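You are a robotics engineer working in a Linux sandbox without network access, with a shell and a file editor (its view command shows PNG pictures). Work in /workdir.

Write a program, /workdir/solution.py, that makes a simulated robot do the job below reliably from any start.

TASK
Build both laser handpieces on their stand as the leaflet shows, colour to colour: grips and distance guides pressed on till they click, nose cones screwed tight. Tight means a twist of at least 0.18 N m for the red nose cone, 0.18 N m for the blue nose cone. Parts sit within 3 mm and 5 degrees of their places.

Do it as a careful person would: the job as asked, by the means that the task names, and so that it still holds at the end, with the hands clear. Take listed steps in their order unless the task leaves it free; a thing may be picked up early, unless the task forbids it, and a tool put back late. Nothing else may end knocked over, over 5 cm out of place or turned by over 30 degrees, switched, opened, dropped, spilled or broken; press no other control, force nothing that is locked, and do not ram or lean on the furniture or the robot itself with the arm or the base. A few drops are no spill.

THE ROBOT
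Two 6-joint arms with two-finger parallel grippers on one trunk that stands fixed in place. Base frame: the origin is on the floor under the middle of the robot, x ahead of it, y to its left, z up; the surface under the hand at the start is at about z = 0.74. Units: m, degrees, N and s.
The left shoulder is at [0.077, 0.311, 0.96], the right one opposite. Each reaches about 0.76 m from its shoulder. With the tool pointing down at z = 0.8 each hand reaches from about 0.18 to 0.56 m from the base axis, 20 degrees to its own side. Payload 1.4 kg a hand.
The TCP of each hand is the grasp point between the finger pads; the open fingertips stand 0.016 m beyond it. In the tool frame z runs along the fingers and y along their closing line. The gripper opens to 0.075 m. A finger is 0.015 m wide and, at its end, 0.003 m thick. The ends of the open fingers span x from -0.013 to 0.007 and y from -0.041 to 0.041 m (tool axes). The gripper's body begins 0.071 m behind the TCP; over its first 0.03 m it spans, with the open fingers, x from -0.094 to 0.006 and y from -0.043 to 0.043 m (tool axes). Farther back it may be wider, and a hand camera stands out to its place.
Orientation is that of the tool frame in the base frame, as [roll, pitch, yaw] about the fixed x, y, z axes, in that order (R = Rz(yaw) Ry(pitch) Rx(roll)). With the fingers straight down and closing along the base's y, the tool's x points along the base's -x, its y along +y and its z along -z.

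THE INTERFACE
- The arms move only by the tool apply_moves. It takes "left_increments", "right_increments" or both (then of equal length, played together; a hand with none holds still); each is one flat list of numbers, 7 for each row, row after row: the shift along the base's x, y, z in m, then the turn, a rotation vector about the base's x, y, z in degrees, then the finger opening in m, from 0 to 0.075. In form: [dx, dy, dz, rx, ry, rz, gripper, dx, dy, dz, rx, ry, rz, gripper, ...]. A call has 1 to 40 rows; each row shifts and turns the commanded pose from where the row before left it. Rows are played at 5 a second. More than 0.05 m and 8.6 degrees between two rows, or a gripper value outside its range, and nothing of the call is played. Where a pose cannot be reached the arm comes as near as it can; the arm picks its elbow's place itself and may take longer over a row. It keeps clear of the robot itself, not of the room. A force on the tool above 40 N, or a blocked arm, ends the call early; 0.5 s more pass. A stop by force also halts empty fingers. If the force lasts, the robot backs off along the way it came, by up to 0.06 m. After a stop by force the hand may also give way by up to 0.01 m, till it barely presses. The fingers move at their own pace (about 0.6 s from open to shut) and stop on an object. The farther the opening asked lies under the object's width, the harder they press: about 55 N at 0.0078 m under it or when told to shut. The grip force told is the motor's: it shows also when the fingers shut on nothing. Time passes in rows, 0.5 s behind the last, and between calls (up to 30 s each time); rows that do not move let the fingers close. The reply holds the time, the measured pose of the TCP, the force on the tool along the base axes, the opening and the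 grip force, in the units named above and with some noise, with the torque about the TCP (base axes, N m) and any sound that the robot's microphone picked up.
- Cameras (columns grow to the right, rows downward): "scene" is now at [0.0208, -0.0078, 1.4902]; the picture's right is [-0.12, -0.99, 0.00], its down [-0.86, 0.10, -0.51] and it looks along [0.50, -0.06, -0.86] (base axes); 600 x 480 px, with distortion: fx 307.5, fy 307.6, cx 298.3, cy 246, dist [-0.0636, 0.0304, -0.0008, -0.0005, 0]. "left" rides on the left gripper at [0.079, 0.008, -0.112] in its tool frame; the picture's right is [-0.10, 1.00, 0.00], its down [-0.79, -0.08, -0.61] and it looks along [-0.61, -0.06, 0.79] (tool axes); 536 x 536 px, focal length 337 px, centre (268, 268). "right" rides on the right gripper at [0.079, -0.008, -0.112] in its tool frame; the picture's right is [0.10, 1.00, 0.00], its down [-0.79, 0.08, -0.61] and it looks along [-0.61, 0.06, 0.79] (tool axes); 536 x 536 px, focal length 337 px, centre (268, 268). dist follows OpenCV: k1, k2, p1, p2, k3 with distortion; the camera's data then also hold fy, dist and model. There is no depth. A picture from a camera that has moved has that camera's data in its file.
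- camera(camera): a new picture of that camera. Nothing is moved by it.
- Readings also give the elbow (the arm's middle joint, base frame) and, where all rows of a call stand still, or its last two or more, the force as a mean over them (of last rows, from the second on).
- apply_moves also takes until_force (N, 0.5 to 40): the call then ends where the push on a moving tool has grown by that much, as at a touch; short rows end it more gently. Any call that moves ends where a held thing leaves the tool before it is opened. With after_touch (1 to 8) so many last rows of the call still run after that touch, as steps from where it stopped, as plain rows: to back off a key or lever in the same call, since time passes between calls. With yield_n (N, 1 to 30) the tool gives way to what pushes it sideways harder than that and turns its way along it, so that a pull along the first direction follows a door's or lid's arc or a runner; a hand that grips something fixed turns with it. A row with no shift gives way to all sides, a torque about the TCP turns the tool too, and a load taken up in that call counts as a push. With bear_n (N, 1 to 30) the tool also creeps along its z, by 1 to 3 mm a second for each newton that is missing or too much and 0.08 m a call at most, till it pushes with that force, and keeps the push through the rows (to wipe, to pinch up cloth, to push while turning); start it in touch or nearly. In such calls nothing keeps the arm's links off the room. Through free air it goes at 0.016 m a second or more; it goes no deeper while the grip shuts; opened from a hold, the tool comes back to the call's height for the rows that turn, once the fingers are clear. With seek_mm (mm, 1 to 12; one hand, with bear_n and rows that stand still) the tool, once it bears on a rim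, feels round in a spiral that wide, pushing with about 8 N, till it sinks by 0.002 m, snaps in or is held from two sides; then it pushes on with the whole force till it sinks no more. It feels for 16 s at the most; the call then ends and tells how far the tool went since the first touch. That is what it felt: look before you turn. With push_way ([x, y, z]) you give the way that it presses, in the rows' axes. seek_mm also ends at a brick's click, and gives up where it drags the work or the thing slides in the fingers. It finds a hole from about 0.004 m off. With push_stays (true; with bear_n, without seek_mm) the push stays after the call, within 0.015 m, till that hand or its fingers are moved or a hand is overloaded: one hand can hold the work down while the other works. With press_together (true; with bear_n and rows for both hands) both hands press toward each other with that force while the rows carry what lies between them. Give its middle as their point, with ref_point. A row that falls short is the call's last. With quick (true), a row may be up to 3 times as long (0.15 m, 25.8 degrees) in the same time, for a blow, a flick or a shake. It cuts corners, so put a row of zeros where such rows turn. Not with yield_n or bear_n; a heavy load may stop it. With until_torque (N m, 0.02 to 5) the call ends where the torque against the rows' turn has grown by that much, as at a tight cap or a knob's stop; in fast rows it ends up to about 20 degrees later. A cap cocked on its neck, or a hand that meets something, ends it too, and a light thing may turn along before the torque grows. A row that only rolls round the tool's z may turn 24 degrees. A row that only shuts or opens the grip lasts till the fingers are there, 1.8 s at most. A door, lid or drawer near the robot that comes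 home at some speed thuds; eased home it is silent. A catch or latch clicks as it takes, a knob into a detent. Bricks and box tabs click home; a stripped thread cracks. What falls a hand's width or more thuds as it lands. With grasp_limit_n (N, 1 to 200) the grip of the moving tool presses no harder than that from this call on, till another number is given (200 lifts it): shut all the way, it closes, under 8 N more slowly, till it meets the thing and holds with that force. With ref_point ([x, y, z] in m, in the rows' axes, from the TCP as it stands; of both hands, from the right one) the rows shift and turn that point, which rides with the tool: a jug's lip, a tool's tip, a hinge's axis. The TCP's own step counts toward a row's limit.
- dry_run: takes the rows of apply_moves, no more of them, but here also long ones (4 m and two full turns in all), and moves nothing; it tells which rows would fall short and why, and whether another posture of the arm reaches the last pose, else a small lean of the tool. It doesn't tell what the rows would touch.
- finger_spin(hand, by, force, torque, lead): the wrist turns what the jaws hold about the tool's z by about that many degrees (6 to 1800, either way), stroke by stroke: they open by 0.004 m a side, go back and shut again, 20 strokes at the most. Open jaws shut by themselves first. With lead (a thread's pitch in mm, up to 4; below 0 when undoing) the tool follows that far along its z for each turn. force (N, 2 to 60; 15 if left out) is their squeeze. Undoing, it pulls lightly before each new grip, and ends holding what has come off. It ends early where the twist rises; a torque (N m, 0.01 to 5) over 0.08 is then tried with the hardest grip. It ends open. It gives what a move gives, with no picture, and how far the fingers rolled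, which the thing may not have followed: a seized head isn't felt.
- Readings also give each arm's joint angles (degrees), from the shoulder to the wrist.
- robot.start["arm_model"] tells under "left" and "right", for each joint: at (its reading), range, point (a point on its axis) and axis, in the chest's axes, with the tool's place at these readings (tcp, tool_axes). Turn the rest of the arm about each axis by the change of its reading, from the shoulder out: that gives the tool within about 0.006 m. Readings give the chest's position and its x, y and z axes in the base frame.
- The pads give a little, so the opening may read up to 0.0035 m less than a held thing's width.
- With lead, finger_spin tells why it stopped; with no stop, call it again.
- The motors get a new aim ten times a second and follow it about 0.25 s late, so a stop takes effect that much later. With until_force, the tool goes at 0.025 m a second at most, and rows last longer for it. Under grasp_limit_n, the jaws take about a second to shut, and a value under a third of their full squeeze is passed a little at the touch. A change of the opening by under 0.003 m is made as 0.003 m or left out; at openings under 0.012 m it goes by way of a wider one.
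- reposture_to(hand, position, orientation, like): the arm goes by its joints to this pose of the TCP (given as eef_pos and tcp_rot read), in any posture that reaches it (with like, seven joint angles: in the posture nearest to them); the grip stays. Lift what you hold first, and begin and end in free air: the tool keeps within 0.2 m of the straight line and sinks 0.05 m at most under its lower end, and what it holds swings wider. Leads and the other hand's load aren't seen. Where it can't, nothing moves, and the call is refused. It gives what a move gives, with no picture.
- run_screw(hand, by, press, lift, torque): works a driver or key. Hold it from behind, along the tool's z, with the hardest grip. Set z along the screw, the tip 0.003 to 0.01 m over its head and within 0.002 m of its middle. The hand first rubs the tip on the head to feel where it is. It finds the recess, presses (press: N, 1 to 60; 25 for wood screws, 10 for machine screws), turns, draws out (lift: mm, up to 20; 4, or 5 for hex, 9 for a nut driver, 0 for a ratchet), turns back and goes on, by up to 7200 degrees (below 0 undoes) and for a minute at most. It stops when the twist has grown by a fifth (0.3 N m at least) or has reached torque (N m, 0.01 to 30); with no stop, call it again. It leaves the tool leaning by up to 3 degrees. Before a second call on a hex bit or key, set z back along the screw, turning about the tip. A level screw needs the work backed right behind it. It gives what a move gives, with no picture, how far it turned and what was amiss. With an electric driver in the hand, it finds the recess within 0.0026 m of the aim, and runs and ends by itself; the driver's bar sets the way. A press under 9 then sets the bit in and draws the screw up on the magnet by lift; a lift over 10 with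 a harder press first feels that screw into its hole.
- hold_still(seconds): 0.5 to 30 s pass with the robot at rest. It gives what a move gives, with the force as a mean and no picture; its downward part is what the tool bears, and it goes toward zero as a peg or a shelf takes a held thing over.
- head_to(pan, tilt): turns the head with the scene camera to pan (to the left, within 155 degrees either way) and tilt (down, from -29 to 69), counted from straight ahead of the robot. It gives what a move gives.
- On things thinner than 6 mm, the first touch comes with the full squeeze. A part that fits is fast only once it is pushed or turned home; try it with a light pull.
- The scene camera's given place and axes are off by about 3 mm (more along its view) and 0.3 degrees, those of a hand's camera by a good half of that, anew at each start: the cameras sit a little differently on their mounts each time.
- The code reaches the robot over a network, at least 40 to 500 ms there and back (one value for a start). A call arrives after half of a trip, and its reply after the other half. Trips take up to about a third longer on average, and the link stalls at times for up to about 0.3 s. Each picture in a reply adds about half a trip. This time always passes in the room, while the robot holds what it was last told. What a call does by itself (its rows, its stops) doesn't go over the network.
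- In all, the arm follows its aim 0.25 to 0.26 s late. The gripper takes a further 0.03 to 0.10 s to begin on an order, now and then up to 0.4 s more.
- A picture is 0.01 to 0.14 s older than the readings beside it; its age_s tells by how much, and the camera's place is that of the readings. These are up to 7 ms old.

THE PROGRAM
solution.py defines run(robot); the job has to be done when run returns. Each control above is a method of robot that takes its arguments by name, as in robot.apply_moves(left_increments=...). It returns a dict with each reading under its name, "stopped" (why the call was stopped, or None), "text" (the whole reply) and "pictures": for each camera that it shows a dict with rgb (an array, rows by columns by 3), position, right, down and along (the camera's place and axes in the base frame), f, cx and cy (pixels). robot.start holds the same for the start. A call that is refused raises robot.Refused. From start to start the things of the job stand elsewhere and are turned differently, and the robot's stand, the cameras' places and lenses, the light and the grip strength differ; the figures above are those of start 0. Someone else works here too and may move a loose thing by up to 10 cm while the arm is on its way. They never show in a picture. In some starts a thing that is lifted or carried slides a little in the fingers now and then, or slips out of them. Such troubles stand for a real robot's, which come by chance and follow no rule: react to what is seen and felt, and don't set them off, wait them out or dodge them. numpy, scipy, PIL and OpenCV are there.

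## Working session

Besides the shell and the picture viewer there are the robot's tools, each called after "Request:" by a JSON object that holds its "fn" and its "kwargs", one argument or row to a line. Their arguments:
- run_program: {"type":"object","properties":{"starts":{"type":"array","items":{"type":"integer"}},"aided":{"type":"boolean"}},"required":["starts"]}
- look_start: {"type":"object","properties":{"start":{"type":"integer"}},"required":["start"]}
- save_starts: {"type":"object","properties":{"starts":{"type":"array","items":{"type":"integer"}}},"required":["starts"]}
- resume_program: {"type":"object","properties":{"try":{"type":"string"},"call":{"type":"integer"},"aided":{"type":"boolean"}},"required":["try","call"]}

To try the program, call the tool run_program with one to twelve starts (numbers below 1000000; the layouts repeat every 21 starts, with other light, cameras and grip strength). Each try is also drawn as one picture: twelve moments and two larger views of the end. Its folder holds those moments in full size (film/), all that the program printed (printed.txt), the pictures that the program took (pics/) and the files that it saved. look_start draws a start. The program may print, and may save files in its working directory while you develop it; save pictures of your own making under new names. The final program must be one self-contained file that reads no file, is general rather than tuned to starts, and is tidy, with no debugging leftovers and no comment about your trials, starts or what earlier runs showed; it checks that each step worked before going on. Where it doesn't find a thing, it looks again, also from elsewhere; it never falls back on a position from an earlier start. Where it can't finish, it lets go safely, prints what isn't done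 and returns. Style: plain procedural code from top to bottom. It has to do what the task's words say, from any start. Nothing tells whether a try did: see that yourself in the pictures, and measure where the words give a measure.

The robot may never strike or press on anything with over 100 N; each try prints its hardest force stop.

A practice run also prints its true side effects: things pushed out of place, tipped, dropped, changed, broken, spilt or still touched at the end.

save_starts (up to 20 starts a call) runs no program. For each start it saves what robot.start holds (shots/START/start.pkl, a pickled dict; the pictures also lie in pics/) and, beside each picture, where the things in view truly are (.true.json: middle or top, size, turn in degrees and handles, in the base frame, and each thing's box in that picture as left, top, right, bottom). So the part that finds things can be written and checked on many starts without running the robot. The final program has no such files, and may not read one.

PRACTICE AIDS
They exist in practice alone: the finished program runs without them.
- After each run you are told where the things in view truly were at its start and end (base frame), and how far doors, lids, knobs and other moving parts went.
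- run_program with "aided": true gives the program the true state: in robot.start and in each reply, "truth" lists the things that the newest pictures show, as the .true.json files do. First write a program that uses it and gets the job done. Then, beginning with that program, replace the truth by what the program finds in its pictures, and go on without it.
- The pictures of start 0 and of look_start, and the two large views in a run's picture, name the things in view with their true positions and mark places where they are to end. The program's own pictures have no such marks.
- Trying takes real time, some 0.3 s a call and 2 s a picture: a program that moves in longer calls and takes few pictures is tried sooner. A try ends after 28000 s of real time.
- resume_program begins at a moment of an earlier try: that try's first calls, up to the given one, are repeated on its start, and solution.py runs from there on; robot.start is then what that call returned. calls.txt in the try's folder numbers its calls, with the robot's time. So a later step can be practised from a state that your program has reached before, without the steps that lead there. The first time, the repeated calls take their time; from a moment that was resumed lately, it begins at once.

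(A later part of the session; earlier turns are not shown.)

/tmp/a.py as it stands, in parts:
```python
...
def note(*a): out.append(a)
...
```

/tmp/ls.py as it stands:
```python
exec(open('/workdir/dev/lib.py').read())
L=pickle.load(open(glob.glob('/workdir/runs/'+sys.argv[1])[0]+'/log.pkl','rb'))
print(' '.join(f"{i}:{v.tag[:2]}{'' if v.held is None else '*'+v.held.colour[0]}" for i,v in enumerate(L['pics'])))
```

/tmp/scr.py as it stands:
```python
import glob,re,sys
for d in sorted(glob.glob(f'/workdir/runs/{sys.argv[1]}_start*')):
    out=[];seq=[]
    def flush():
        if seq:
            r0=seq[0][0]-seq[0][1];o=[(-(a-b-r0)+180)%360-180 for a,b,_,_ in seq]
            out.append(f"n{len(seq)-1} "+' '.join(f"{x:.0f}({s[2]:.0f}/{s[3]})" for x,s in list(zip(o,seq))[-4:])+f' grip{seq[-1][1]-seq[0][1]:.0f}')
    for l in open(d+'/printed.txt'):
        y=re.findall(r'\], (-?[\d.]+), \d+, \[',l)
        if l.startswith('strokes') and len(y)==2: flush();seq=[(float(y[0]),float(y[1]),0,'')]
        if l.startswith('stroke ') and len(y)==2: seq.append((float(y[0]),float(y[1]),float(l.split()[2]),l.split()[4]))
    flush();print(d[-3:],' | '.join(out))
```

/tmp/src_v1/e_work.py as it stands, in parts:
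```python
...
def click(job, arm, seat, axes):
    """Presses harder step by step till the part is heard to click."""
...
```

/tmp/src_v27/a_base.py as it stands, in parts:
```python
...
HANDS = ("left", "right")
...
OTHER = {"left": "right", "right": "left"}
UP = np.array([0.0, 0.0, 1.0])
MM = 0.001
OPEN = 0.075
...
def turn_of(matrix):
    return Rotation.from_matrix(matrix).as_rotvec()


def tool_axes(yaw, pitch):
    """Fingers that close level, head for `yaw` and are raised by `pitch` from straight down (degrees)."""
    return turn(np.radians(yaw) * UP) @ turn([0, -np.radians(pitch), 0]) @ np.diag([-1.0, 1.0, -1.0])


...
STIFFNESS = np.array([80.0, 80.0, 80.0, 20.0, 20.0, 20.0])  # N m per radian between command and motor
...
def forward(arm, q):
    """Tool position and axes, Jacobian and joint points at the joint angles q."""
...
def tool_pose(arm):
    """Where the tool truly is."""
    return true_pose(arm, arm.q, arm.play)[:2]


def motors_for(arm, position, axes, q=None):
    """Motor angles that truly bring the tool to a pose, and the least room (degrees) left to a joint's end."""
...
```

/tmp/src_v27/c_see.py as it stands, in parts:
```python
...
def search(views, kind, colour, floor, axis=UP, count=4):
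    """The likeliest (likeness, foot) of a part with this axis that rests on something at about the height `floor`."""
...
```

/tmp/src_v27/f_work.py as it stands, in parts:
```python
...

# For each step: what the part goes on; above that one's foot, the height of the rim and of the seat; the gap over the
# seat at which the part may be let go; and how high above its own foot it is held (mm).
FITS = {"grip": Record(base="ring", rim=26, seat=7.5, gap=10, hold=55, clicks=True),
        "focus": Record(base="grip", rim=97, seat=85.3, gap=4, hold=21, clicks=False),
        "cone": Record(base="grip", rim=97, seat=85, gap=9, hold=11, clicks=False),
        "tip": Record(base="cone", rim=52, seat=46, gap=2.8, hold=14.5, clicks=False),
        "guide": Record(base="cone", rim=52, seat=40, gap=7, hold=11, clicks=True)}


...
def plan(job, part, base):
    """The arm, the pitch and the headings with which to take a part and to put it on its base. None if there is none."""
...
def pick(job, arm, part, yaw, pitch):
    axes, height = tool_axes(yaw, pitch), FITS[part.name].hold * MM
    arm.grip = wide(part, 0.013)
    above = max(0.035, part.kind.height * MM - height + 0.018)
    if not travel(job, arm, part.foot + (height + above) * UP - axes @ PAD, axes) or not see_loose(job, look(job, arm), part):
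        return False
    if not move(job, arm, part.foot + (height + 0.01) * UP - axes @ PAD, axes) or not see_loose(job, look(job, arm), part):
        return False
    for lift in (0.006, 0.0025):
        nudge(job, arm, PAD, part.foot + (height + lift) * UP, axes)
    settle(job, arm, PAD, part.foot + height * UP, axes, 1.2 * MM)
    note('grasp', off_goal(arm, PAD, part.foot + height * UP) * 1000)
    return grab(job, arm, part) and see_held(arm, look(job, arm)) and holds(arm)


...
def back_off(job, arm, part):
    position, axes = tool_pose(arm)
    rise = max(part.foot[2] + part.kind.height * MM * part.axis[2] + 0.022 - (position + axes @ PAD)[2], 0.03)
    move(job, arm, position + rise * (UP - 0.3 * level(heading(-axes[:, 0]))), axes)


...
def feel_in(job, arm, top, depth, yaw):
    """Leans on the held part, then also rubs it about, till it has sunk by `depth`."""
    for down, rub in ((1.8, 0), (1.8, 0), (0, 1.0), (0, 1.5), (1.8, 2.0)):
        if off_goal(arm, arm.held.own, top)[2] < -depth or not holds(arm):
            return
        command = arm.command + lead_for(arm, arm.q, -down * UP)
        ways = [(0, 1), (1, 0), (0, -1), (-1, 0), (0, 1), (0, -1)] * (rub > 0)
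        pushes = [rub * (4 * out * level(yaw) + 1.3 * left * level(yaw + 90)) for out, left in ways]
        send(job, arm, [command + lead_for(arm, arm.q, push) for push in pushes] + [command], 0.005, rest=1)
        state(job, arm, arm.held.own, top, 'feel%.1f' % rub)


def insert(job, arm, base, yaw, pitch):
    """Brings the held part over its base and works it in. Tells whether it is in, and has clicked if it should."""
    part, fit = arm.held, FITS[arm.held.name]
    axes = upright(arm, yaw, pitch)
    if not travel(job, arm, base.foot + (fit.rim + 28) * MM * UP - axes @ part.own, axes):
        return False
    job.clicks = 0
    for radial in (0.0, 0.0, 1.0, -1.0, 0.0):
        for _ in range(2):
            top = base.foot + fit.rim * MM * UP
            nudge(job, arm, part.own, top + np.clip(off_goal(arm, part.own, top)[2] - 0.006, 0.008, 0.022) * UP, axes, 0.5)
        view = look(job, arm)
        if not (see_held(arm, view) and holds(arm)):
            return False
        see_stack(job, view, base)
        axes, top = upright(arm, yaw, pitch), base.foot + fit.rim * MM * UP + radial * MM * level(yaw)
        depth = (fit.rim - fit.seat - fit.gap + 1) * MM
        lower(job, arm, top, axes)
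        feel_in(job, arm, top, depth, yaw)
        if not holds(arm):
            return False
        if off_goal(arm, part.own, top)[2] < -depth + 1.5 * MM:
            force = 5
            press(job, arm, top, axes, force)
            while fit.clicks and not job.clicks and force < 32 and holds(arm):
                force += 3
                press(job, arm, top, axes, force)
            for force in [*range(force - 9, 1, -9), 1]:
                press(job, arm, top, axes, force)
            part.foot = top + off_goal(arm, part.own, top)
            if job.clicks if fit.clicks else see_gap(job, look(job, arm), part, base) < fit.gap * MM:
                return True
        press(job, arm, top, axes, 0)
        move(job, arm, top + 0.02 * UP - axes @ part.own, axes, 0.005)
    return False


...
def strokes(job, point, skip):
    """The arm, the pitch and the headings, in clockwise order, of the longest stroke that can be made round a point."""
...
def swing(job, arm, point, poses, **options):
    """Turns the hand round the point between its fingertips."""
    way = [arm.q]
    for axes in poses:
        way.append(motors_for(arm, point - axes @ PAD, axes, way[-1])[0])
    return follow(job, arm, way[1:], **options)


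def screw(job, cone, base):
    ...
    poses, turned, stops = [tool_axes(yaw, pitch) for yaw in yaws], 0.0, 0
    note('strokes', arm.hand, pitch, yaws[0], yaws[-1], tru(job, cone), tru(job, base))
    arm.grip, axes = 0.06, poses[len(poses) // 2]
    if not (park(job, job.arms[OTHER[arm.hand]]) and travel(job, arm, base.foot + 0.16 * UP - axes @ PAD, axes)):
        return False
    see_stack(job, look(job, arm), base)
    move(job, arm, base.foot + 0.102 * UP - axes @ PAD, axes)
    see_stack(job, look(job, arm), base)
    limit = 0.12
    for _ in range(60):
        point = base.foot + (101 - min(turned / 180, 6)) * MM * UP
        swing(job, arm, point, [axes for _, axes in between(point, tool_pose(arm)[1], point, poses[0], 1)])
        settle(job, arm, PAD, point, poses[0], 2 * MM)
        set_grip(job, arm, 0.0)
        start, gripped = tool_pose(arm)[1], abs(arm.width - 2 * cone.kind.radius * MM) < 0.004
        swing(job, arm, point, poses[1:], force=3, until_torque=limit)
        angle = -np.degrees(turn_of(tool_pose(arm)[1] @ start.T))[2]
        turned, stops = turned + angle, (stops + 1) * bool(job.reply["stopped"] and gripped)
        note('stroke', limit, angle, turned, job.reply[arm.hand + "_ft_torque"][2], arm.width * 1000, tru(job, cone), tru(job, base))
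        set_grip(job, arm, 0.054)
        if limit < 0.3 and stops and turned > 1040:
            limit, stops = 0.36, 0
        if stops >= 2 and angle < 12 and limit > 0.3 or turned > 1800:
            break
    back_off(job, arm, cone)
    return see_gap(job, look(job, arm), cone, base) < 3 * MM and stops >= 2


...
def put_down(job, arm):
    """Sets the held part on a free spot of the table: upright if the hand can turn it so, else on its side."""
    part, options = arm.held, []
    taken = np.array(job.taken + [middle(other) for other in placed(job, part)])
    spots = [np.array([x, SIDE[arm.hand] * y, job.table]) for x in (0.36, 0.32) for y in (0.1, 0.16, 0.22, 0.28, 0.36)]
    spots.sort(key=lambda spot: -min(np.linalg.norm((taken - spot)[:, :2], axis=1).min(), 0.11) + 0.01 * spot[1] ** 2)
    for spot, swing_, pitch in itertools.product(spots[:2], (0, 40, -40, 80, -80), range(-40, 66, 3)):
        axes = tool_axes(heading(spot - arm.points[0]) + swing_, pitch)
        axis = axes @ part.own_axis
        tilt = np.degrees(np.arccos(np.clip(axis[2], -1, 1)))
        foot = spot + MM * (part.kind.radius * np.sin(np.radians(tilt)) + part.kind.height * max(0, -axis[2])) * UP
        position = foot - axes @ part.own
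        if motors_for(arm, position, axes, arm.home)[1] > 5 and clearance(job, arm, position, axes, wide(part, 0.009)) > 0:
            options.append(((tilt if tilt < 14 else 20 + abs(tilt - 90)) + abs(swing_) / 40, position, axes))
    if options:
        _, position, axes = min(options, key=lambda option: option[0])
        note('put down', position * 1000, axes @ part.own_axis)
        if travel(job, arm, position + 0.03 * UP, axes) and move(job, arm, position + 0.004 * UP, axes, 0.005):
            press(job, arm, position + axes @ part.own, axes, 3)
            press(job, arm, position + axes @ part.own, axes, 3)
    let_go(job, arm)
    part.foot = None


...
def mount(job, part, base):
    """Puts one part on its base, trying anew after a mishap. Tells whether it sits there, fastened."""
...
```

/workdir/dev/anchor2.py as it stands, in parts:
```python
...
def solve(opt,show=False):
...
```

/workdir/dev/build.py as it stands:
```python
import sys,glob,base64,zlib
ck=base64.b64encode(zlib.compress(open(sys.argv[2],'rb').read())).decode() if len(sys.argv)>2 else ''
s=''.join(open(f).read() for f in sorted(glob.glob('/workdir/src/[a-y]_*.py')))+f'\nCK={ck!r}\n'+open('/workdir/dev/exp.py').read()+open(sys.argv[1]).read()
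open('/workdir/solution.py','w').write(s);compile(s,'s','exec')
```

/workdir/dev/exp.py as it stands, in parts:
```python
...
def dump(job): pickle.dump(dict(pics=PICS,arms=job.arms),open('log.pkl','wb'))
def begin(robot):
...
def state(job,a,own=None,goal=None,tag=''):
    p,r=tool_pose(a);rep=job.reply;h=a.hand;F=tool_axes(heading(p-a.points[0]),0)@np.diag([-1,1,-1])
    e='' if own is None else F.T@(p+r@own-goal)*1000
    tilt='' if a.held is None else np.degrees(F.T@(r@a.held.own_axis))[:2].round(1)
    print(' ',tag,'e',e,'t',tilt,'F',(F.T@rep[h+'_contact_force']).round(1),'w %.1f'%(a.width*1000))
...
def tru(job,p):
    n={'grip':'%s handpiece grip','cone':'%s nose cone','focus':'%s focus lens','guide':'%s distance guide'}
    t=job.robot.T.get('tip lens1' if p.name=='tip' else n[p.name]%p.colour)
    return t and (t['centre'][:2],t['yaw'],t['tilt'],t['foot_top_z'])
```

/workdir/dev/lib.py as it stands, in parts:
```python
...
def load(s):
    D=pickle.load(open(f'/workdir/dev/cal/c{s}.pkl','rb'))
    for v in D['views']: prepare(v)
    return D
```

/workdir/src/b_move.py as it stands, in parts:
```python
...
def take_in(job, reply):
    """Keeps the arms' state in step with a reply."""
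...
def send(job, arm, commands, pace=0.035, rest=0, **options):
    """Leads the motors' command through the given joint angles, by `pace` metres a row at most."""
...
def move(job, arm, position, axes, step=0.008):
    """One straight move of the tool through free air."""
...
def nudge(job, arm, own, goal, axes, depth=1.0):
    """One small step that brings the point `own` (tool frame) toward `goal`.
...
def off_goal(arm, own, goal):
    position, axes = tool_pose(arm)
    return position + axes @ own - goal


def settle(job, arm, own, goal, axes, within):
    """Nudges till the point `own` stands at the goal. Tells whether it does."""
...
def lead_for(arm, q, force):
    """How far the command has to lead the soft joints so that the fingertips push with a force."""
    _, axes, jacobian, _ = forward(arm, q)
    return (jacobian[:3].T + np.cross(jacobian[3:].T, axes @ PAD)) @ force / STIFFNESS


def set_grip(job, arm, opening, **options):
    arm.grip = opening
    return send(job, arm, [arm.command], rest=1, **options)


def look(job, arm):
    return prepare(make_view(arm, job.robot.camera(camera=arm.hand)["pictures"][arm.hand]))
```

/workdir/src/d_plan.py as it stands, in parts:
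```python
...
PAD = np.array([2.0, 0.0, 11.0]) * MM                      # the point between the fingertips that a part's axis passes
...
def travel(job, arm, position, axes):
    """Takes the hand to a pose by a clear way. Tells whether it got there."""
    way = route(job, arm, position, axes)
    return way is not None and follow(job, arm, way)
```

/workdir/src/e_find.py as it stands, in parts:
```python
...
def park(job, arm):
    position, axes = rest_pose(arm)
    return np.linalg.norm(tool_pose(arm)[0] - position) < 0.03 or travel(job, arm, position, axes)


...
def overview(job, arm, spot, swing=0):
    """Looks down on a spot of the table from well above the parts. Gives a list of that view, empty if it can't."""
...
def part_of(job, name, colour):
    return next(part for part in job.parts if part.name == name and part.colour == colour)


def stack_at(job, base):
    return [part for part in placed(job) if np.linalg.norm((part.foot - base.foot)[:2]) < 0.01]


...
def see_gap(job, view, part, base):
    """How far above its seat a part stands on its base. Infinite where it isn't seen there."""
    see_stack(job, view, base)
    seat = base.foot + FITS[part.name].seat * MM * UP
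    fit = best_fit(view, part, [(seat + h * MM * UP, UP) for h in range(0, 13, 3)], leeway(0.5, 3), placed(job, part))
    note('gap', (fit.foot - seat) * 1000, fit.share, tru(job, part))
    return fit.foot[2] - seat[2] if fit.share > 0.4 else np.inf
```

```bash
cd /workdir && cat > /tmp/ed.py <<'E'
def sub(p,*pairs):
    s=open(p).read()
    for a,b in pairs:
        assert s.count(a)==1,(p,a,s.count(a));s=s.replace(a,b)
    open(p,'w').write(s)
def redef(p,name,new):
    """replaces the top-level def `name`"""
    import re
    s=open(p).read();m=re.search(r'^def %s\(.*?(?=\n\n\n|\n*\Z)'%name,s,re.S|re.M);assert m,name
    open(p,'w').write(s[:m.start()]+new.strip('\n')+s[m.end():])
E
python3 - <<'E'
exec(open('/tmp/ed.py').read())
F='/workdir/src/f_work.py'
sub(F,
('''# For each step: what the part goes on; above that one's foot, the height of the rim and of the seat; the gap over the
# seat at which the part may be let go; and how high above its own foot it is held (mm).
FITS = {"grip": Record(base="ring", rim=26, seat=7.5, gap=10, hold=55, clicks=True),
        "focus": Record(base="grip", rim=97, seat=85.3, gap=4, hold=21, clicks=False),
        "cone": Record(base="grip", rim=97, seat=85, gap=9, hold=11, clicks=False),
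        "tip": Record(base="cone", rim=52, seat=46, gap=2.8, hold=14.5, clicks=False),
        "guide": Record(base="cone", rim=52, seat=40, gap=7, hold=11, clicks=True)}
''','''# The leaflet's steps: what the part goes on; above that one's foot, the heights of rim and seat; the gap over the seat
# at which the part is in; and how high above its own foot it is best held, and may be held (mm).
FITS = {"grip": Record(base="ring", rim=26, seat=7.5, gap=10, hold=55, holds=(25, 82), clicks=True),
        "focus": Record(base="grip", rim=97, seat=85.3, gap=4, hold=21.5, holds=(16, 29), clicks=False),
        "cone": Record(base="grip", rim=97, seat=85, gap=9, hold=17, holds=(3, 26), clicks=False),
        "tip": Record(base="cone", rim=52, seat=46, gap=3, hold=15.5, holds=(11.5, 20), clicks=False),
        "guide": Record(base="cone", rim=52, seat=40, gap=7, hold=18, holds=(5, 28), clicks=True)}
'''),
('''    for lift in (0.006, 0.0025):
        nudge(job, arm, PAD, part.foot + (height + lift) * UP, axes)
    settle(job, arm, PAD, part.foot + height * UP, axes, 1.2 * MM)
''','''    for _ in range(3):
        for lift in (0.006, 0.0025):
            nudge(job, arm, PAD, part.foot + (height + lift) * UP, axes)
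        if settle(job, arm, PAD, part.foot + height * UP, axes, 1.2 * MM):
            break
        move(job, arm, part.foot + (height + 0.012) * UP - axes @ PAD, axes)
'''),
('''(0, 1.5), (1.8, 2.0)):''','''(0, 1.5), (1.8, 2.0), (0, 2.0)):'''),
('''    for radial in (0.0, 0.0, 1.0, -1.0, 0.0):''','''    for radial in (0.0, 0.0, -1.2, 1.2, -2.4, 2.4):'''),
('''            force = 5
            press(job, arm, top, axes, force)
            while fit.clicks and not job.clicks and force < 32 and holds(arm):
                force += 3
                press(job, arm, top, axes, force)
            for force in [*range(force - 9, 1, -9), 1]:
                press(job, arm, top, axes, force)
            part.foot = top + off_goal(arm, part.own, top)
            if job.clicks if fit.clicks else see_gap(job, look(job, arm), part, base) < fit.gap * MM:
                return True
        press(job, arm, top, axes, 0)
''','''            if press_home(job, arm, base, top, axes):
                return True
        press(job, arm, 0)
'''),
('''            press(job, arm, position + axes @ part.own, axes, 3)
            press(job, arm, position + axes @ part.own, axes, 3)
''','''            press(job, arm, 4)
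            press(job, arm, 2)
'''),
('''    limit = 0.12
''',''),
('''until_torque=limit)''','''until_torque=0.36)'''),
('''note('stroke', limit, angle''','''note('stroke', 0.36, angle'''),
('''        if limit < 0.3 and stops and turned > 1040:
            limit, stops = 0.36, 0
        if stops >= 2 and angle < 12 and limit > 0.3 or turned > 1800:
''','''        if stops >= 2 and angle < 8 or turned > 1800:
'''),
)
redef(F,'holds','''
def has_part(arm):
    """Whether the fingers stand as wide as their part."""
    return -0.0035 < arm.width - 2 * arm.held.kind.radius * MM < 0.002


def holds(arm):
    """Whether the fingers have their part at a spot by which it can be mounted."""
    part, (low, high) = arm.held, FITS[arm.held.name].holds
    height = (PAD - part.own) @ part.own_axis
    return has_part(arm) and low < height / MM < high and np.linalg.norm(PAD - part.own - height * part.own_axis) < 0.009
''')
redef(F,'press','''
def press(job, arm, force, q=None):
    """Presses straight down with a force, from where the motors stand or from the motor angles q."""
    q = arm.q if q is None else q
    send(job, arm, [q + lead_for(arm, q, -force * UP)], 0.012, rest=2)
    state(job, arm, arm.held.own, getattr(job, 'top', UP), 'press%d' % force)


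def press_home(job, arm, base, top, axes):
    """Presses the part that has entered onto its seat, harder and harder if it has to click. Tells whether it is there."""
    part, fit, force = arm.held, FITS[arm.held.name], 5
    job.top = top
    press(job, arm, force, motors_for(arm, top + off_goal(arm, part.own, top)[2] * UP - axes @ part.own, axes)[0])
    for harder in (8, 11, 14, 17, 20, 23, 26, 29, 20, 30, 20, 32):
        if fit.clicks and not job.clicks and has_part(arm):
            force = harder
            press(job, arm, force)
    for lighter in [*range(force - 9, 1, -9), 1]:
        press(job, arm, lighter)
    if fit.clicks:
        return job.clicks > 0
    part.foot = top + off_goal(arm, part.own, top)
    felt, seen = part.foot[2] - base.foot[2] - fit.seat * MM, see_gap(job, look(job, arm), part, base)
    return (seen if seen < np.inf else felt + MM) < fit.gap * MM
''')
E
cat > /tmp/body.py <<'E'
def run(robot):
    job=begin(robot)
    try:
        c=sorted(('red','blue'))[int(job.table*1e6)%2]
        ring,grip,cone=[part_of(job,n,c) for n in('ring','grip','cone')]
        mount(job,grip,ring);mount(job,cone,grip)
        arm,pitch,yaws=strokes(job,grip.foot+0.096*UP,stack_at(job,grip))
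        yaw=yaws[len(yaws)//2]+25;axes=tool_axes(yaw,pitch);point=grip.foot+0.096*UP
        arm.grip=0.056;travel(job,arm,point+0.06*UP-axes@PAD,axes);move(job,arm,point-axes@PAD,axes);settle(job,arm,PAD,point,axes,1.5*MM)
        set_grip(job,arm,0.0);start=tool_pose(arm)[1]
        for lead in (0,2,4,6,8,10,12,15,18,21,24,28,32,36,40,45,50,55,60):
            swing(job,arm,point,[tool_axes(yaw-lead,pitch)],force=3)
            r=take_in(job,job.robot.hold_still(seconds=1));job.robot.camera(camera=arm.hand)
            T=np.array(r[arm.hand+'_ft_torque']);Fo=np.array(r[arm.hand+'_contact_force']);lever=tool_pose(arm)[1]@PAD
            jac=forward(arm,arm.q)[2];w=np.linalg.solve(jac.T,STIFFNESS*(arm.command-arm.q))
            note('lead',lead,-np.degrees(turn_of(tool_pose(arm)[1]@start.T))[2],'T',(T-np.cross(lever,Fo))[2],'model',(w[3:]-np.cross(lever,w[:3]))[2],Fo,tru(job,cone)[1:],tru(job,grip)[1:3])
            if 'crack' in r['text'] or abs(T[2])>1.6: break
        set_grip(job,arm,0.056);back_off(job,arm,cone)
        cone.foot=None;other=part_of(job,'grip','red' if c=='blue' else 'blue')
        for part in [p for p in job.parts if not p.mounted][::-1]:
            base=ring if part.name=='grip' else grip
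            how=plan(job,part,part_of(job,'ring',other.colour))
            if how is None: continue
            arm,pitch,yaw,_=how;job.tag='drop '+part.name
            if park(job,job.arms[OTHER[arm.hand]]) and pick(job,arm,part,yaw,pitch):
                p,a=tool_pose(arm);s=np.random.default_rng(int(part.last[0]*1e6)).uniform(0.1,0.7)
                travel(job,arm,p+s*(ring.foot-p)*[1,1,0]+[-0.02,0,0.03+0.12*s],a);note('DROP',part.name,part.colour,tool_pose(arm)[0])
                arm.held=None;set_grip(job,arm,OPEN);job.robot.hold_still(seconds=4);part.foot=None
            elif arm.held is not None: arm.held=None;set_grip(job,arm,OPEN);part.foot=None
        for a in job.arms.values(): park(job,a)
        r=job.robot.camera(camera='scene');pickle.dump((r['pictures'],r['truth']),open('scene.pkl','wb'))
        for t in r['truth']: print(t['name'],t['centre'],t.get('tilt'),t['yaw'],t['foot_top_z'])
        job.tag='grid'
        for y in (-0.45,-0.27,-0.09,0.09,0.27,0.45):
            for x in (0.36,0.53): overview(job,job.arms[HANDS[int(y<0)]],np.array([x,y,0.74]))
        job.tag='near'
        for t in r['truth']:
            if t.get('tilt',0)>30 and t['centre'][2]>0.7:
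                for sw in (45,0,-45): overview(job,job.arms[HANDS[int(t['centre'][1]<0)]],np.array(t['centre']),sw)
    finally: dump(job);print(' '*2500)
E
python3 dev/build.py /tmp/body.py
```

```text
(no output)
```

Request:
{"fn": "run_program", "kwargs": {
  "starts": [112,113,114,115],
  "aided": true
}}

```text
start 112: the program ran to its end; ended at 786 s after 407 calls; force stops 0; side effects: none; picture: runs/029_start112/film.png
truly, at the start (base frame, m): handpiece stand middle [0.503, -0.007, 0.762], turned -152.0 degrees; red focus lens middle [0.48, -0.195, 0.757], turned -90.0 degrees; tip lens middle [0.525, -0.215, 0.752], turned -90.0 degrees; blue focus lens middle [0.48, -0.285, 0.757], turned -90.0 degrees; tip lens middle [0.525, -0.265, 0.752], turned -90.0 degrees; red handpiece grip middle [0.567, 0.202, 0.792], turned -88.0 degrees; red nose cone middle [0.484, 0.289, 0.77], turned -88.0 degrees; red distance guide middle [0.57, -0.298, 0.771], turned -90.0 degrees; blue handpiece grip middle [0.564, 0.292, 0.792], turned -88.0 degrees; blue nose cone middle [0.487, 0.199, 0.77], turned -88.0 degrees; blue distance guide middle [0.57, -0.182, 0.771], turned -90.0 degrees; grip tray middle [0.526, 0.245, 0.747], turned -88.0 degrees; optics tray middle [0.525, -0.24, 0.747], turned -90.0 degrees
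truly, at the end (base frame, m): handpiece stand middle [0.503, -0.007, 0.762], turned -152.0 degrees; red focus lens middle [0.513, -0.097, 0.753], turned 2.0 degrees; tip lens middle [0.532, -0.06, 0.749], turned 78.0 degrees; blue focus lens middle [0.476, -0.11, 0.753], turned 150.0 degrees; tip lens middle [0.515, -0.205, 0.752], turned -47.0 degrees; red handpiece grip middle [0.557, 0.015, 0.816], turned -164.0 degrees; red nose cone middle [0.557, 0.015, 0.878], turned -174.0 degrees; red distance guide middle [0.494, -0.263, 0.76], turned -91.0 degrees; blue handpiece grip middle [0.531, 0.22, 0.792], turned -88.0 degrees; blue distance guide middle [0.465, -0.125, 0.756], turned 84.0 degrees; optics tray middle [0.525, -0.24, 0.747], turned -90.0 degrees; grip tray middle [0.526, 0.245, 0.747], turned -88.0 degrees; handpiece leaflet middle [0.796, 0.121, 0.873], turned -106.0 degrees

start 113: the program ran to its end; ended at 819 s after 403 calls; force stops 2, the hardest at 40 N; side effects: none; picture: runs/029_start113/film.png
truly, at the start (base frame, m): handpiece stand middle [0.517, -0.034, 0.762], turned -3.0 degrees; red focus lens middle [0.48, -0.195, 0.757], turned -90.0 degrees; tip lens middle [0.525, -0.215, 0.752], turned -90.0 degrees; blue focus lens middle [0.48, -0.285, 0.757], turned -90.0 degrees; tip lens middle [0.525, -0.265, 0.752], turned -90.0 degrees; red handpiece grip middle [0.564, 0.225, 0.792], turned -95.0 degrees; red nose cone middle [0.493, 0.322, 0.77], turned -95.0 degrees; red distance guide middle [0.57, -0.298, 0.771], turned -90.0 degrees; blue handpiece grip middle [0.573, 0.315, 0.792], turned -95.0 degrees; blue nose cone middle [0.485, 0.233, 0.77], turned -95.0 degrees; blue distance guide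 middle [0.57, -0.182, 0.771], turned -90.0 degrees; grip tray middle [0.529, 0.274, 0.747], turned -95.0 degrees; optics tray middle [0.525, -0.24, 0.747], turned -90.0 degrees
truly, at the end (base frame, m): handpiece stand middle [0.517, -0.034, 0.762], turned -3.0 degrees; red focus lens middle [0.513, -0.226, 0.755], turned 154.0 degrees; tip lens middle [0.535, -0.212, 0.752], turned -77.0 degrees; blue focus lens middle [0.521, -0.055, 0.77], turned 177.0 degrees; tip lens middle [0.55, -0.275, 0.752], turned -113.0 degrees; red handpiece grip middle [0.636, 0.05, 0.758], turned -100.0 degrees; red nose cone middle [0.481, 0.317, 0.77], turned -93.0 degrees; red distance guide middle [0.586, -0.29, 0.76], turned 64.0 degrees; blue handpiece grip middle [0.575, -0.031, 0.816], turned 176.0 degrees; blue nose cone middle [0.575, -0.031, 0.878], turned -172.0 degrees; blue distance guide middle [0.553, -0.105, 0.767], turned -90.0 degrees; optics tray middle [0.537, -0.255, 0.747], turned -90.0 degrees; grip tray middle [0.529, 0.274, 0.747], turned -95.0 degrees; handpiece leaflet middle [0.788, 0.065, 0.873], turned -88.0 degrees

start 114: the program ran to its end; ended at 618 s after 355 calls; force stops 0; side effects: none; picture: runs/029_start114/film.png
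truly, at the start (base frame, m): handpiece stand middle [0.5, -0.033, 0.762], turned 59.0 degrees; red focus lens middle [0.43, -0.245, 0.757], turned -90.0 degrees; tip lens middle [0.475, -0.265, 0.752], turned -90.0 degrees; blue focus lens middle [0.43, -0.335, 0.757], turned -90.0 degrees; tip lens middle [0.475, -0.315, 0.752], turned -90.0 degrees; red handpiece grip middle [0.515, 0.165, 0.792], turned -90.0 degrees; red nose cone middle [0.435, 0.255, 0.77], turned -90.0 degrees; red distance guide middle [0.52, -0.348, 0.771], turned -90.0 degrees; blue handpiece grip middle [0.515, 0.255, 0.792], turned -90.0 degrees; blue nose cone middle [0.435, 0.165, 0.77], turned -90.0 degrees; blue distance guide middle [0.52, -0.232, 0.771], turned -90.0 degrees; grip tray middle [0.475, 0.21, 0.747], turned -90.0 degrees; optics tray middle [0.475, -0.29, 0.747], turned -90.0 degrees; handpiece leaflet middle [0.732, 0.012, 0.873], turned -86.0 degrees
truly, at the end (base frame, m): handpiece stand middle [0.5, -0.033, 0.762], turned 59.0 degrees; red focus lens middle [0.411, -0.24, 0.759], turned -94.0 degrees; tip lens middle [0.366, -0.206, 0.749], turned -15.0 degrees; blue focus lens middle [0.445, -0.206, 0.755], turned -99.0 degrees; tip lens middle [0.451, -0.238, 0.752], turned 171.0 degrees; red handpiece grip middle [0.465, -0.08, 0.816], turned 167.0 degrees; red nose cone middle [0.465, -0.08, 0.878], turned 167.0 degrees; red distance guide middle [0.52, -0.282, 0.771], turned -97.0 degrees; blue handpiece grip middle [0.47, 0.148, 0.792], turned -90.0 degrees; blue nose cone middle [0.394, -0.01, 0.759], turned 153.0 degrees; blue distance guide middle [0.482, -0.171, 0.767], turned -58.0 degrees; grip tray middle [0.475, 0.21, 0.747], turned -90.0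 degrees; optics tray middle [0.475, -0.29, 0.747], turned -90.0 degrees; handpiece leaflet middle [0.732, 0.012, 0.873], turned -86.0 degrees

start 115: the program ran to its end; ended at 653 s after 374 calls; force stops 0; side effects: hp cone blue on the floor; picture: runs/029_start115/film.png
truly, at the start (base frame, m): handpiece stand middle [0.488, 0.005, 0.762], turned -103.0 degrees; red focus lens middle [0.481, -0.199, 0.757], turned -89.0 degrees; tip lens middle [0.526, -0.219, 0.752], turned -89.0 degrees; blue focus lens middle [0.482, -0.289, 0.757], turned -89.0 degrees; tip lens middle [0.527, -0.269, 0.752], turned -89.0 degrees; red handpiece grip middle [0.563, 0.222, 0.792], turned -100.0 degrees; red nose cone middle [0.501, 0.325, 0.77], turned -100.0 degrees; red distance guide middle [0.572, -0.301, 0.771], turned -89.0 degrees; blue handpiece grip middle [0.579, 0.31, 0.792], turned -100.0 degrees; blue nose cone middle [0.484, 0.236, 0.77], turned -100.0 degrees; blue distance guide middle [0.571, -0.185, 0.771], turned -89.0 degrees; optics tray middle [0.527, -0.244, 0.747], turned -89.0 degrees; grip tray middle [0.532, 0.273, 0.747], turned -100.0 degrees
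truly, at the end (base frame, m): handpiece stand middle [0.488, 0.005, 0.762], turned -103.0 degrees; red focus lens middle [0.202, -0.075, 0.751], turned 173.0 degrees; tip lens middle [0.487, -0.251, 0.752], turned -91.0 degrees; blue focus lens middle [0.46, -0.182, 0.755], turned -175.0 degrees; tip lens middle [0.529, -0.268, 0.752], turned -90.0 degrees; red handpiece grip middle [0.507, 0.06, 0.816], turned 174.0 degrees; red nose cone middle [0.507, 0.06, 0.878], turned 177.0 degrees; red distance guide middle [0.512, -0.089, 0.786], turned -89.0 degrees; blue handpiece grip middle [0.52, 0.222, 0.792], turned -100.0 degrees; blue nose cone middle [-0.243, 0.193, 0.019], turned -69.0 degrees; blue distance guide middle [0.578, -0.036, 0.756], turned -20.0 degrees; optics tray middle [0.526, -0.244, 0.747], turned -89.0 degrees; handpiece leaflet middle [0.778, 0.095, 0.873], turned -80.0 degrees; grip tray middle [0.532, 0.273, 0.747], turned -100.0 degrees
```

```bash
cd /workdir && for s in 112 113 114 115; do echo == $s; grep -E "^lead|crack" runs/029_start$s/printed.txt | tr -s ' ' | sed 's/\[0.85[0-9], 0.90[0-9]\]//' | cut -c1-110 | awk 'NR%2==1 || /crack/'; done; python3 /tmp/scr.py 029; grep -B6 -A2 "force" runs/029_start113/printed.txt | tr -s ' '| cut -c1-170 | grep -v there | head -30
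```

```text
== 112
lead 0 0.01 T -0.06 model -0.34 [ 3. -1.2 2.3] (-118.0, 0, ) (-112.0, 0)
lead 4 2.59 T 0.12 model -2.29 [ 1.8 -2.2 3. ] (-120.0, 0, ) (-114.0, 0)
lead 8 6.80 T 0.12 model -1.62 [ 1.6 -2.1 3.6] (-125.0, 0, ) (-116.0, 0)
lead 12 10.77 T 0.12 model -1.50 [ 2.5 -2.3 3.1] (-129.0, 0, ) (-119.0, 0)
lead 18 16.91 T 0.14 model -1.13 [ 1.4 -1.1 3.5] (-135.0, 0, ) (-125.0, 0)
lead 24 22.80 T 0.13 model -0.89 [-1.6 0.8 1.5] (-141.0, 0, ) (-131.0, 0)
lead 32 30.79 T 0.15 model -1.08 [-2.2 0.7 0.8] (-148.0, 0, ) (-139.0, 0)
lead 40 38.42 T 0.13 model -1.79 [-1.3 0.2 1.3] (-156.0, 0, ) (-146.0, 0)
lead 50 48.32 T 0.14 model -2.11 [-1.6 0.3 2.4] (-165.0, 0, ) (-155.0, 0)
lead 60 58.30 T 0.19 model -2.89 [-2.8 0. 2.4] (-173.0, 0, ) (-164.0, 0)
== 113
lead 0 -0.26 T -0.02 model -0.08 [-4. -2.6 4.4] (-123.0, 0, ) (-135.0, 0)
lead 4 2.94 T 0.10 model -2.15 [ 1.6 -1.8 3.6] (-126.0, 0, ) (-138.0, 0)
lead 8 7.24 T 0.10 model -1.48 [ 0.6 -1.3 4.2] (-129.0, 0, ) (-141.0, 0)
lead 12 11.04 T 0.14 model -1.30 [ 1. -2.1 2.4] (-132.0, 0, ) (-144.0, 0)
lead 18 17.03 T 0.10 model -1.03 [1.3 0.2 2.7] (-137.0, 0, ) (-149.0, 0)
lead 24 22.97 T 0.13 model -0.91 [ 2.3 -0.1 3.1] (-142.0, 0, ) (-154.0, 0)
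lead 32 30.66 T 0.10 model -1.24 [4.1 1.1 0.4] (-149.0, 0, ) (-160.0, 0)
lead 40 38.87 T 0.09 model -1.55 [-0.6 -1.6 2. ] (-156.0, 0, ) (-168.0, 0)
lead 50 48.58 T 0.15 model -2.13 [ 1. -1.2 0.5] (-164.0, 0, ) (-176.0, 0)
lead 60 58.07 T 0.17 model -3.61 [ 1.6 -1.5 0.2] (-172.0, 0, ) (176.0, 0)
== 114
lead 0 -0.02 T 0.07 model -0.62 [4.5 1.5 4.1] (-134.0, 0, ) (-135.0, 0)
lead 4 3.41 T 0.10 model -0.84 [1.8 0.2 3.4] (-137.0, 0, ) (-138.0, 0)
lead 8 7.12 T 0.06 model -0.96 [ 2.7 -0.8 3.1] (-141.0, 0, ) (-141.0, 0)
lead 12 11.21 T 0.12 model -0.77 [-1.1 -1.2 3.9] (-145.0, 0, ) (-145.0, 0)
lead 18 17.19 T 0.12 model -0.79 [-0.2 -2.2 3.9] (-151.0, 0, ) (-151.0, 0)
lead 24 23.19 T 0.10 model -0.79 [-0.4 -2.3 4.4] (-158.0, 0, ) (-158.0, 0)
lead 32 31.27 T 0.16 model -0.72 [ 2.2 -0.5 6.2] (-166.0, 0, ) (-166.0, 0)
lead 40 39.17 T 0.10 model -0.77 [-0.5 -2.4 3.6] (-174.0, 0, ) (-174.0, 0)
lead 50 49.18 T 0.14 model -0.82 [-1.4 -2.8 3.5] (177.0, 0, ) (176.0, 0)
lead 60 58.73 T 0.18 model -1.08 [ 0.5 -0.3 3.9] (167.0, 0, ) (167.0, 0)
== 115
lead 0 0.03 T 0.04 model -0.19 [ 2.6 -1.1 3.6] (-124.0, 0, ) (-127.0, 0)
lead 4 3.04 T 0.07 model -0.49 [ 3.3 -1.4 3. ] (-127.0, 0, ) (-130.0, 0)
lead 8 7.45 T 0.12 model -0.29 [ 3.2 -1.4 3.4] (-132.0, 0, ) (-135.0, 0)
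lead 12 10.92 T 0.10 model -0.46 [ 3. -1.9 3.2] (-135.0, 0, ) (-138.0, 0)
lead 18 17.01 T 0.10 model -0.36 [0.7 0.4 1.6] (-141.0, 0, ) (-144.0, 0)
lead 24 22.88 T 0.12 model -0.36 [ 1.3 -0.8 2.5] (-147.0, 0, ) (-150.0, 0)
lead 32 31.23 T 0.09 model -0.27 [ 1.3 -0.8 3.2] (-156.0, 0, ) (-158.0, 0)
lead 40 38.98 T 0.12 model -0.72 [-1. 0.5 0.8] (-163.0, 0, ) (-166.0, 0)
lead 50 48.95 T 0.10 model -0.21 [-5.1 1.5 -1.4] (-173.0, 0, ) (-176.0, 0)
lead 60 58.79 T 0.04 model -0.94 [-0.8 1. 0.2] (177.0, 0, ) (174.0, 0)
112 n11 -109(121/0.08) -11(99/-0.15) -1(12/-0.08) -5(3/-0.23) grip-4
113 n11 -118(120/0.03) 0(120/0.10) -2(2/-0.09) 0(4/-0.08) grip-5
114 n10 -156(132/0.05) -24(132/0.08) 0(37/-0.08) 1(4/-0.11) grip-6
115 n10 -158(131/0.04) -27(131/0.11) -3(36/-0.08) -2(3/-0.11) grip-7
route 0.03
DROP tip gold [ 0.51 -0.2 0.83]
plan 1.06 right 15 3.79 33.82
route 0.03
loose [-11.36 -14.92 -0.08] 0.86 0.70
loose [-0.32 -1.32 -0.15] 0.80 0.71
 #274 stops so far: 1, the hardest at 40 N | stopped in row 3 (right hand): the force on the tool passed its limit at 40 N (the readings are from after the stop); the com
 #275 stops so far: 1, the hardest at 40 N
 #276 stops so far: 1, the hardest at 40 N
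--
 #280 stops so far: 1, the hardest at 40 N
 #281 stops so far: 1, the hardest at 40 N
 #282 stops so far: 1, the hardest at 40 N
 #283 stops so far: 1, the hardest at 40 N
 #284 stops so far: 1, the hardest at 40 N
 #285 stops so far: 1, the hardest at 40 N
 #286 stops so far: 2, the hardest at 40 N | stopped in row 2 (right hand): the force on the tool passed its limit at 40 N (the readings are from after the stop); the com
 #287 stops so far: 2, the hardest at 40 N
 #288 stops so far: 2, the hardest at 40 N
```

```bash
cd /workdir && python3 - <<'E'
import pickle,cv2,numpy as np
ims=[]
for s in (112,113,114,115):
    P,T=pickle.load(open(f'runs/029_start{s}/scene.pkl','rb'))
    im=P['scene']['rgb'][130:370,110:470,::-1];ims.append(cv2.resize(im,None,fx=2,fy=2,interpolation=cv2.INTER_CUBIC))
    print(s,[(t['name'].replace('handpiece ','')[:9],t['tilt']) for t in T if 'tray' not in t['name'] and 'stand' not in t['name'] and 'leaf' not in t['name']])
cv2.imwrite('/tmp/m.png',np.vstack([np.hstack(ims[:2]),np.hstack(ims[2:])]))
E
```

```text
112 [('red focus', 180), ('tip lens', 90), ('blue focu', 180), ('tip lens', 0), ('red grip', 0), ('red nose ', 0), ('red dista', 90), ('blue grip', 0), ('blue dist', 90)]
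113 [('red focus', 90), ('tip lens', 0), ('blue focu', 90), ('tip lens', 0), ('red grip', 90), ('red nose ', 0), ('red dista', 90), ('blue grip', 0), ('blue nose', 0), ('blue dist', 0)]
114 [('red focus', 63), ('tip lens', 90), ('blue focu', 90), ('tip lens', 0), ('red grip', 0), ('red nose ', 0), ('red dista', 0), ('blue grip', 0), ('blue nose', 106), ('blue dist', 0)]
115 [('red focus', 90), ('tip lens', 0), ('blue focu', 90), ('tip lens', 0), ('red grip', 0), ('red nose ', 0), ('red dista', 0), ('blue grip', 0), ('blue nose', 106), ('blue dist', 90)]
```

View /tmp/m.png

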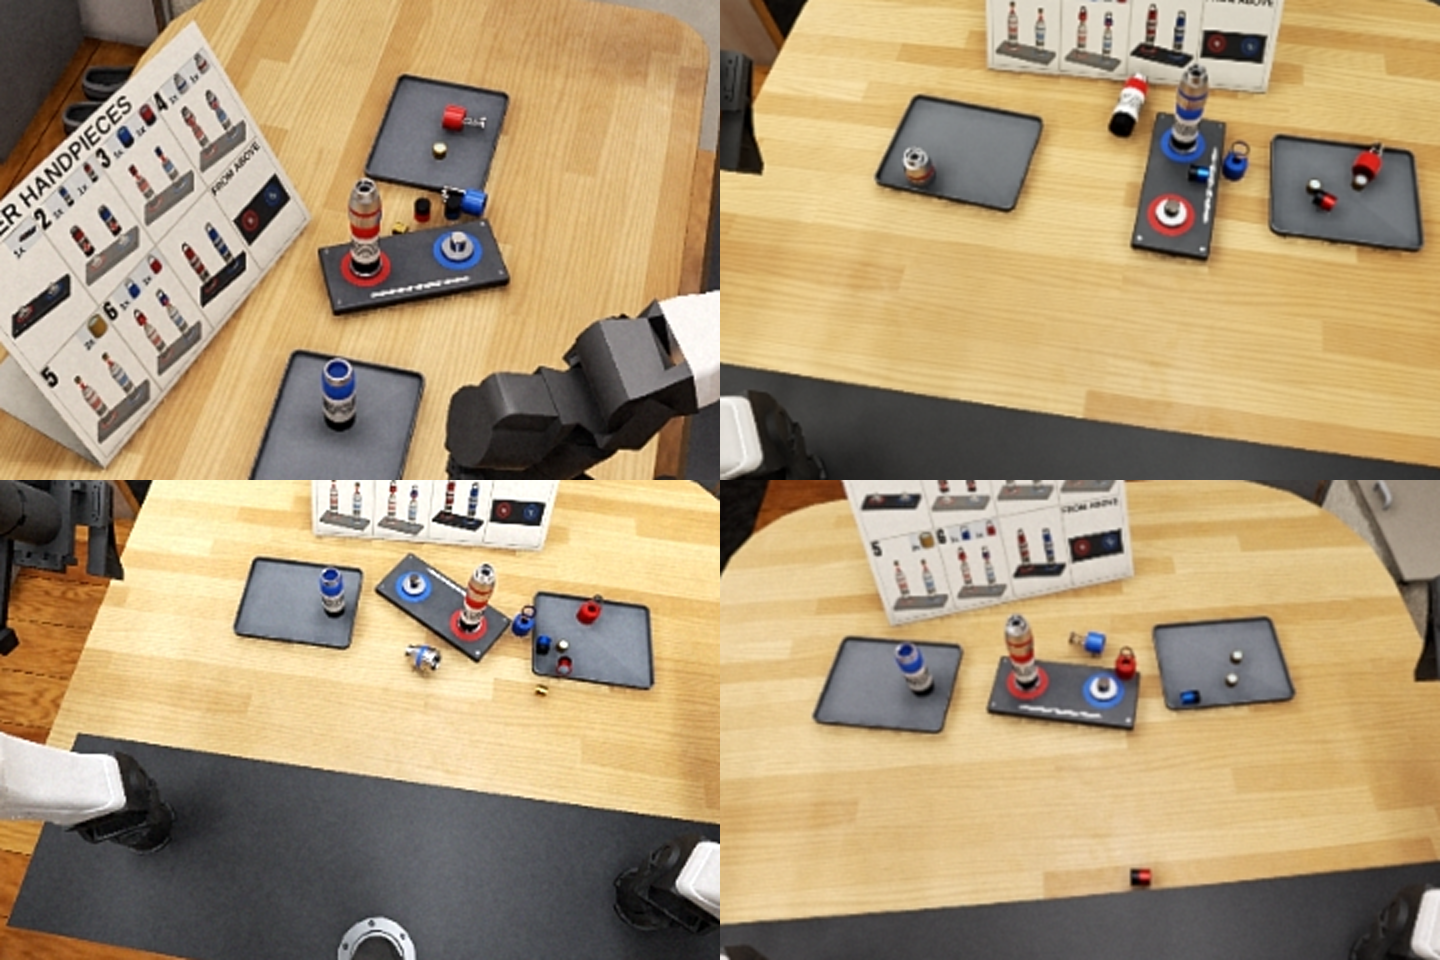

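```bash
cd /workdir && awk '/===== grip/{p=1} /^lead 6/{p=0} p' runs/029_start114/printed.txt | grep -vE "there|down e|route|loose" | tr -s ' ' | cut -c1-150 | head -60; python3 - <<'E'
import pickle
P,T=pickle.load(open('/workdir/runs/029_start114/scene.pkl','rb'))
for t in T:
    if 'red' in t['name'] and ('cone' in t['name'] or 'grip' in t['name']) or 'stand' in t['name']: print(t)
E
```

```text
===== grip red
plan 2.48 left 30 -4.79 -43.65
grasp [ 0.03 -0.36 0.31]
held [ 0.81 -0.15 0.76] -0.33 0.86 5
held [ 0.51 0.15 -0.5 ] 0.15 0.87 5
stack ring [ 0.48 -0.9 0.49] 0.97 76.00
 feel0.0 e [ 0.39 -0.45 -7.98] t [ 1.9 -0.4] F [ 6. 0.6 -0.3] w 34.0
 feel0.0 e [ 0.11 -0.35 -9.89] t [ 1.9 -0.5] F [ 3. -0.1 -0.1] w 34.0
 press5 e [ -1.3 -0.61 -18.2 ] t [ 0.8 -0.2] F [ 4.2 -0.2 5.2] w 34.0
 press8 e [ -1.62 -0.67 -19.81] t [ 0.7 -0.2] F [-1.4 -0.1 7.8] w 34.0
 press11 e [ -1.82 -0.65 -21.08] t [ 0.8 -0.2] F [-3.5 -0.6 11.3] w 34.0
 #59 heard: snap
 press14 e [ -0.64 -0.45 -22.82] t [ 0.5 -0.2] F [ 0.6 -0.5 13.8] w 34.0
 press5 e [ 0.87 -0.37 -20.25] t [ 0.1 -0.3] F [-2.3 0.4 5. ] w 34.0
 press1 e [ 1.4 -0.39 -18.61] t [-0. -0.3] F [0.4 0.3 1.5] w 34.0
stack ring [-0.57 -0.36 0.62] 1.00 54.00
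gap [-0.12 0.23 0.27] 0.86 ([0.465, -0.08], -129.0, 0, [0.767, 0.864])
===== cone red
plan 2.02 left 30 -7.06 -43.75
grasp [ 0.56 -0.35 0.36]
held [ 1.06 -0.22 0.79] -0.97 0.92 5
held [ 0.24 -0.03 -0.44] 0.60 0.95 5
stack grip [ 0.33 0.77 -0.23] 0.90 198.94
 feel0.0 e [0.18 0.49 0.35] t [ 0.2 -0. ] F [ 4.2 -0. 1.3] w 37.7
 feel0.0 e [ 0.41 -0.01 -1.53] t [0.2 0.1] F [ 3.2 -0. 1.1] w 37.7
 feel1.0 e [ 0.22 -0.47 -4.74] t [0.3 0.3] F [ 0.1 -1. -1.7] w 37.7
 press5 e [ 0.4 0.58 -5.98] t [0.3 0.3] F [ 3.6 -0.3 5.8] w 37.7
 press1 e [ 0.57 -0.29 -5.01] t [0.2 0.3] F [-3. -0.8 0.3] w 37.7
stack grip [-0.46 0.62 -0.17] 0.89 184.27
gap [ 0.38 -0.11 6.75] 0.87 ([0.465, -0.08], -127.0, 0, [0.858, 0.91])
stack grip [ 0.24 -0.34 0.21] 0.87 144.97
gap [-0.02 0.17 7.42] 0.87 ([0.465, -0.08], -127.0, 0, [0.858, 0.91])
strokes right 15 95.07 -36.93 ([0.465, -0.08], -127.0, 0, [0.858, 0.91]) ([0.465, -0.08], -129.0, 0, [0.767, 0.864])
stack grip [-1.14 0.87 -0.25] 0.90 144.20
stack grip [ 0.56 -0.39 -0.81] 0.92 137.58
stroke 0.36 132.01 132.01 0.07 37.70 ([0.465, -0.08], 101.0, 0, [0.858, 0.91]) ([0.465, -0.08], -129.0, 0, [0.767, 0.864])
stroke 0.36 132.11 264.12 0.06 37.70 ([0.465, -0.079], -31.0, 0, [0.857, 0.909]) ([0.465, -0.08], -129.0, 0, [0.767, 0.864])
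stroke 0.36 131.89 396.02 0.07 37.70 ([0.465, -0.08], -162.0, 0, [0.856, 0.908]) ([0.465, -0.08], -129.0, 0, [0.767, 0.864])
stroke 0.36 131.59 527.61 0.06 37.70 ([0.465, -0.08], 65.0, 0, [0.855, 0.907]) ([0.465, -0.08], -129.0, 0, [0.767, 0.864])
stroke 0.36 131.70 659.31 0.05 37.70 ([0.465, -0.08], -67.0, 0, [0.855, 0.907]) ([0.465, -0.08], -129.0, 0, [0.767, 0.864])
stroke 0.36 131.35 790.66 0.08 37.70 ([0.465, -0.08], 161.0, 0, [0.854, 0.906]) ([0.465, -0.08], -129.0, 0, [0.767, 0.864])
stroke 0.36 132.27 922.92 0.05 38.10 ([0.465, -0.08], 29.0, 0, [0.853, 0.905]) ([0.465, -0.08], -129.0, 0, [0.767, 0.864])
stroke 0.36 131.99 1054.91 0.08 38.10 ([0.465, -0.08], -103.0, 0, [0.852, 0.905]) ([0.465, -0.08], -129.0, 0, [0.767, 0.864])
 #144 stopped in row 8 (right hand): the torque grew by the amount asked; the commanded pose is now the measured one
stroke 0.36 36.93 1091.84 -0.08 37.40 ([0.465, -0.08], -132.0, 0, [0.852, 0.904]) ([0.465, -0.08], -134.0, 0, [0.767, 0.864])
 #149 stopped in row 3 (right hand): the torque grew by the amount asked; the commanded pose is now the measured one
stroke 0.36 3.94 1095.78 -0.11 38.10 ([0.465, -0.08], -134.0, 0, [0.852, 0.904]) ([0.465, -0.08], -135.0, 0, [0.767, 0.864])
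stack grip [-0.24 0.22 -0.21] 0.93 149.00
gap [-0.34 -0.41 1.53] 0.90 ([0.465, -0.08], -134.0, 0, [0.852, 0.904])
lead 0 -0.02 T 0.07 model -0.62 [4.5 1.5 4.1] (-134.0, 0, [0.852, 0.904]) (-135.0, 0)
lead 2 1.12 T 0.09 model -0.94 [ 1.5 -0.9 3.2] (-135.0, 0, [0.852, 0.904]) (-136.0, 0)
lead 4 3.41 T 0.10 model -0.84 [1.8 0.2 3.4] (-137.0, 0, [0.852, 0.904]) (-138.0, 0)
{'name': 'handpiece stand', 'centre': [0.5, -0.033, 0.762], 'size': [0.22, 0.1, 0.045], 'yaw': 59.0, 'tilt': 0, 'foot_top_z': [0.74, 0.785]}
{'name': 'red handpiece grip', 'centre': [0.465, -0.08, 0.816], 'size': [0.035, 0.035, 0.097], 'yaw': 167.0, 'tilt': 0, 'foot_top_z': [0.767, 0.864]}
{'name': 'red nose cone', 'centre': [0.465, -0.08, 0.878], 'size': [0.039, 0.039, 0.052], 'yaw': 167.0, 'tilt': 0, 'foot_top_z': [0.852, 0.904]}
```

```bash
cd /workdir && python3 /tmp/ls.py 029_start114 | cut -c1-500; python3 - <<'E'
import pickle,cv2,numpy as np
L=pickle.load(open('/workdir/runs/029_start114/log.pkl','rb'))['pics']
a=L[18].rgb[0:300,120:420][::-1,::-1,::-1];b=L[17].rgb[0:300,120:420][::-1,::-1,::-1]
L2=pickle.load(open('/workdir/runs/027_start101/log.pkl','rb'))['pics']
c=L2[3].rgb[::-1,::-1,::-1]
cv2.imwrite('/tmp/m.png',np.hstack([cv2.resize(x,(800,800),interpolation=cv2.INTER_CUBIC) for x in (a,c)]))
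E
```

```text
0: 1: 2: 3: 4: 5: 6: 7: 8: 9: 10: 11: 12: 13: 14:gr 15:gr 16:gr 17:gr*r 18:gr*r 19:gr 20:co 21:co 22:co 23:co*r 24:co*r 25:co*r 26:co 27:co 28:co 29:co 30:dr 31:dr 32:dr*b 33:dr 34:dr 35:dr 36:dr*g 37:dr 38:dr 39:dr*g 40:dr 41:dr 42:dr*b 43:dr 44:dr 45:dr 46:dr*b 47:dr 48:dr 49:dr*b 50:gr 51:gr 52:gr 53:gr 54:gr 55:gr 56:gr 57:gr 58:gr 59:gr 60:gr 61:gr 62:ne 63:ne 64:ne 65:ne 66:ne 67:ne 68:ne 69:ne 70:ne 71:ne 72:ne 73:ne
```

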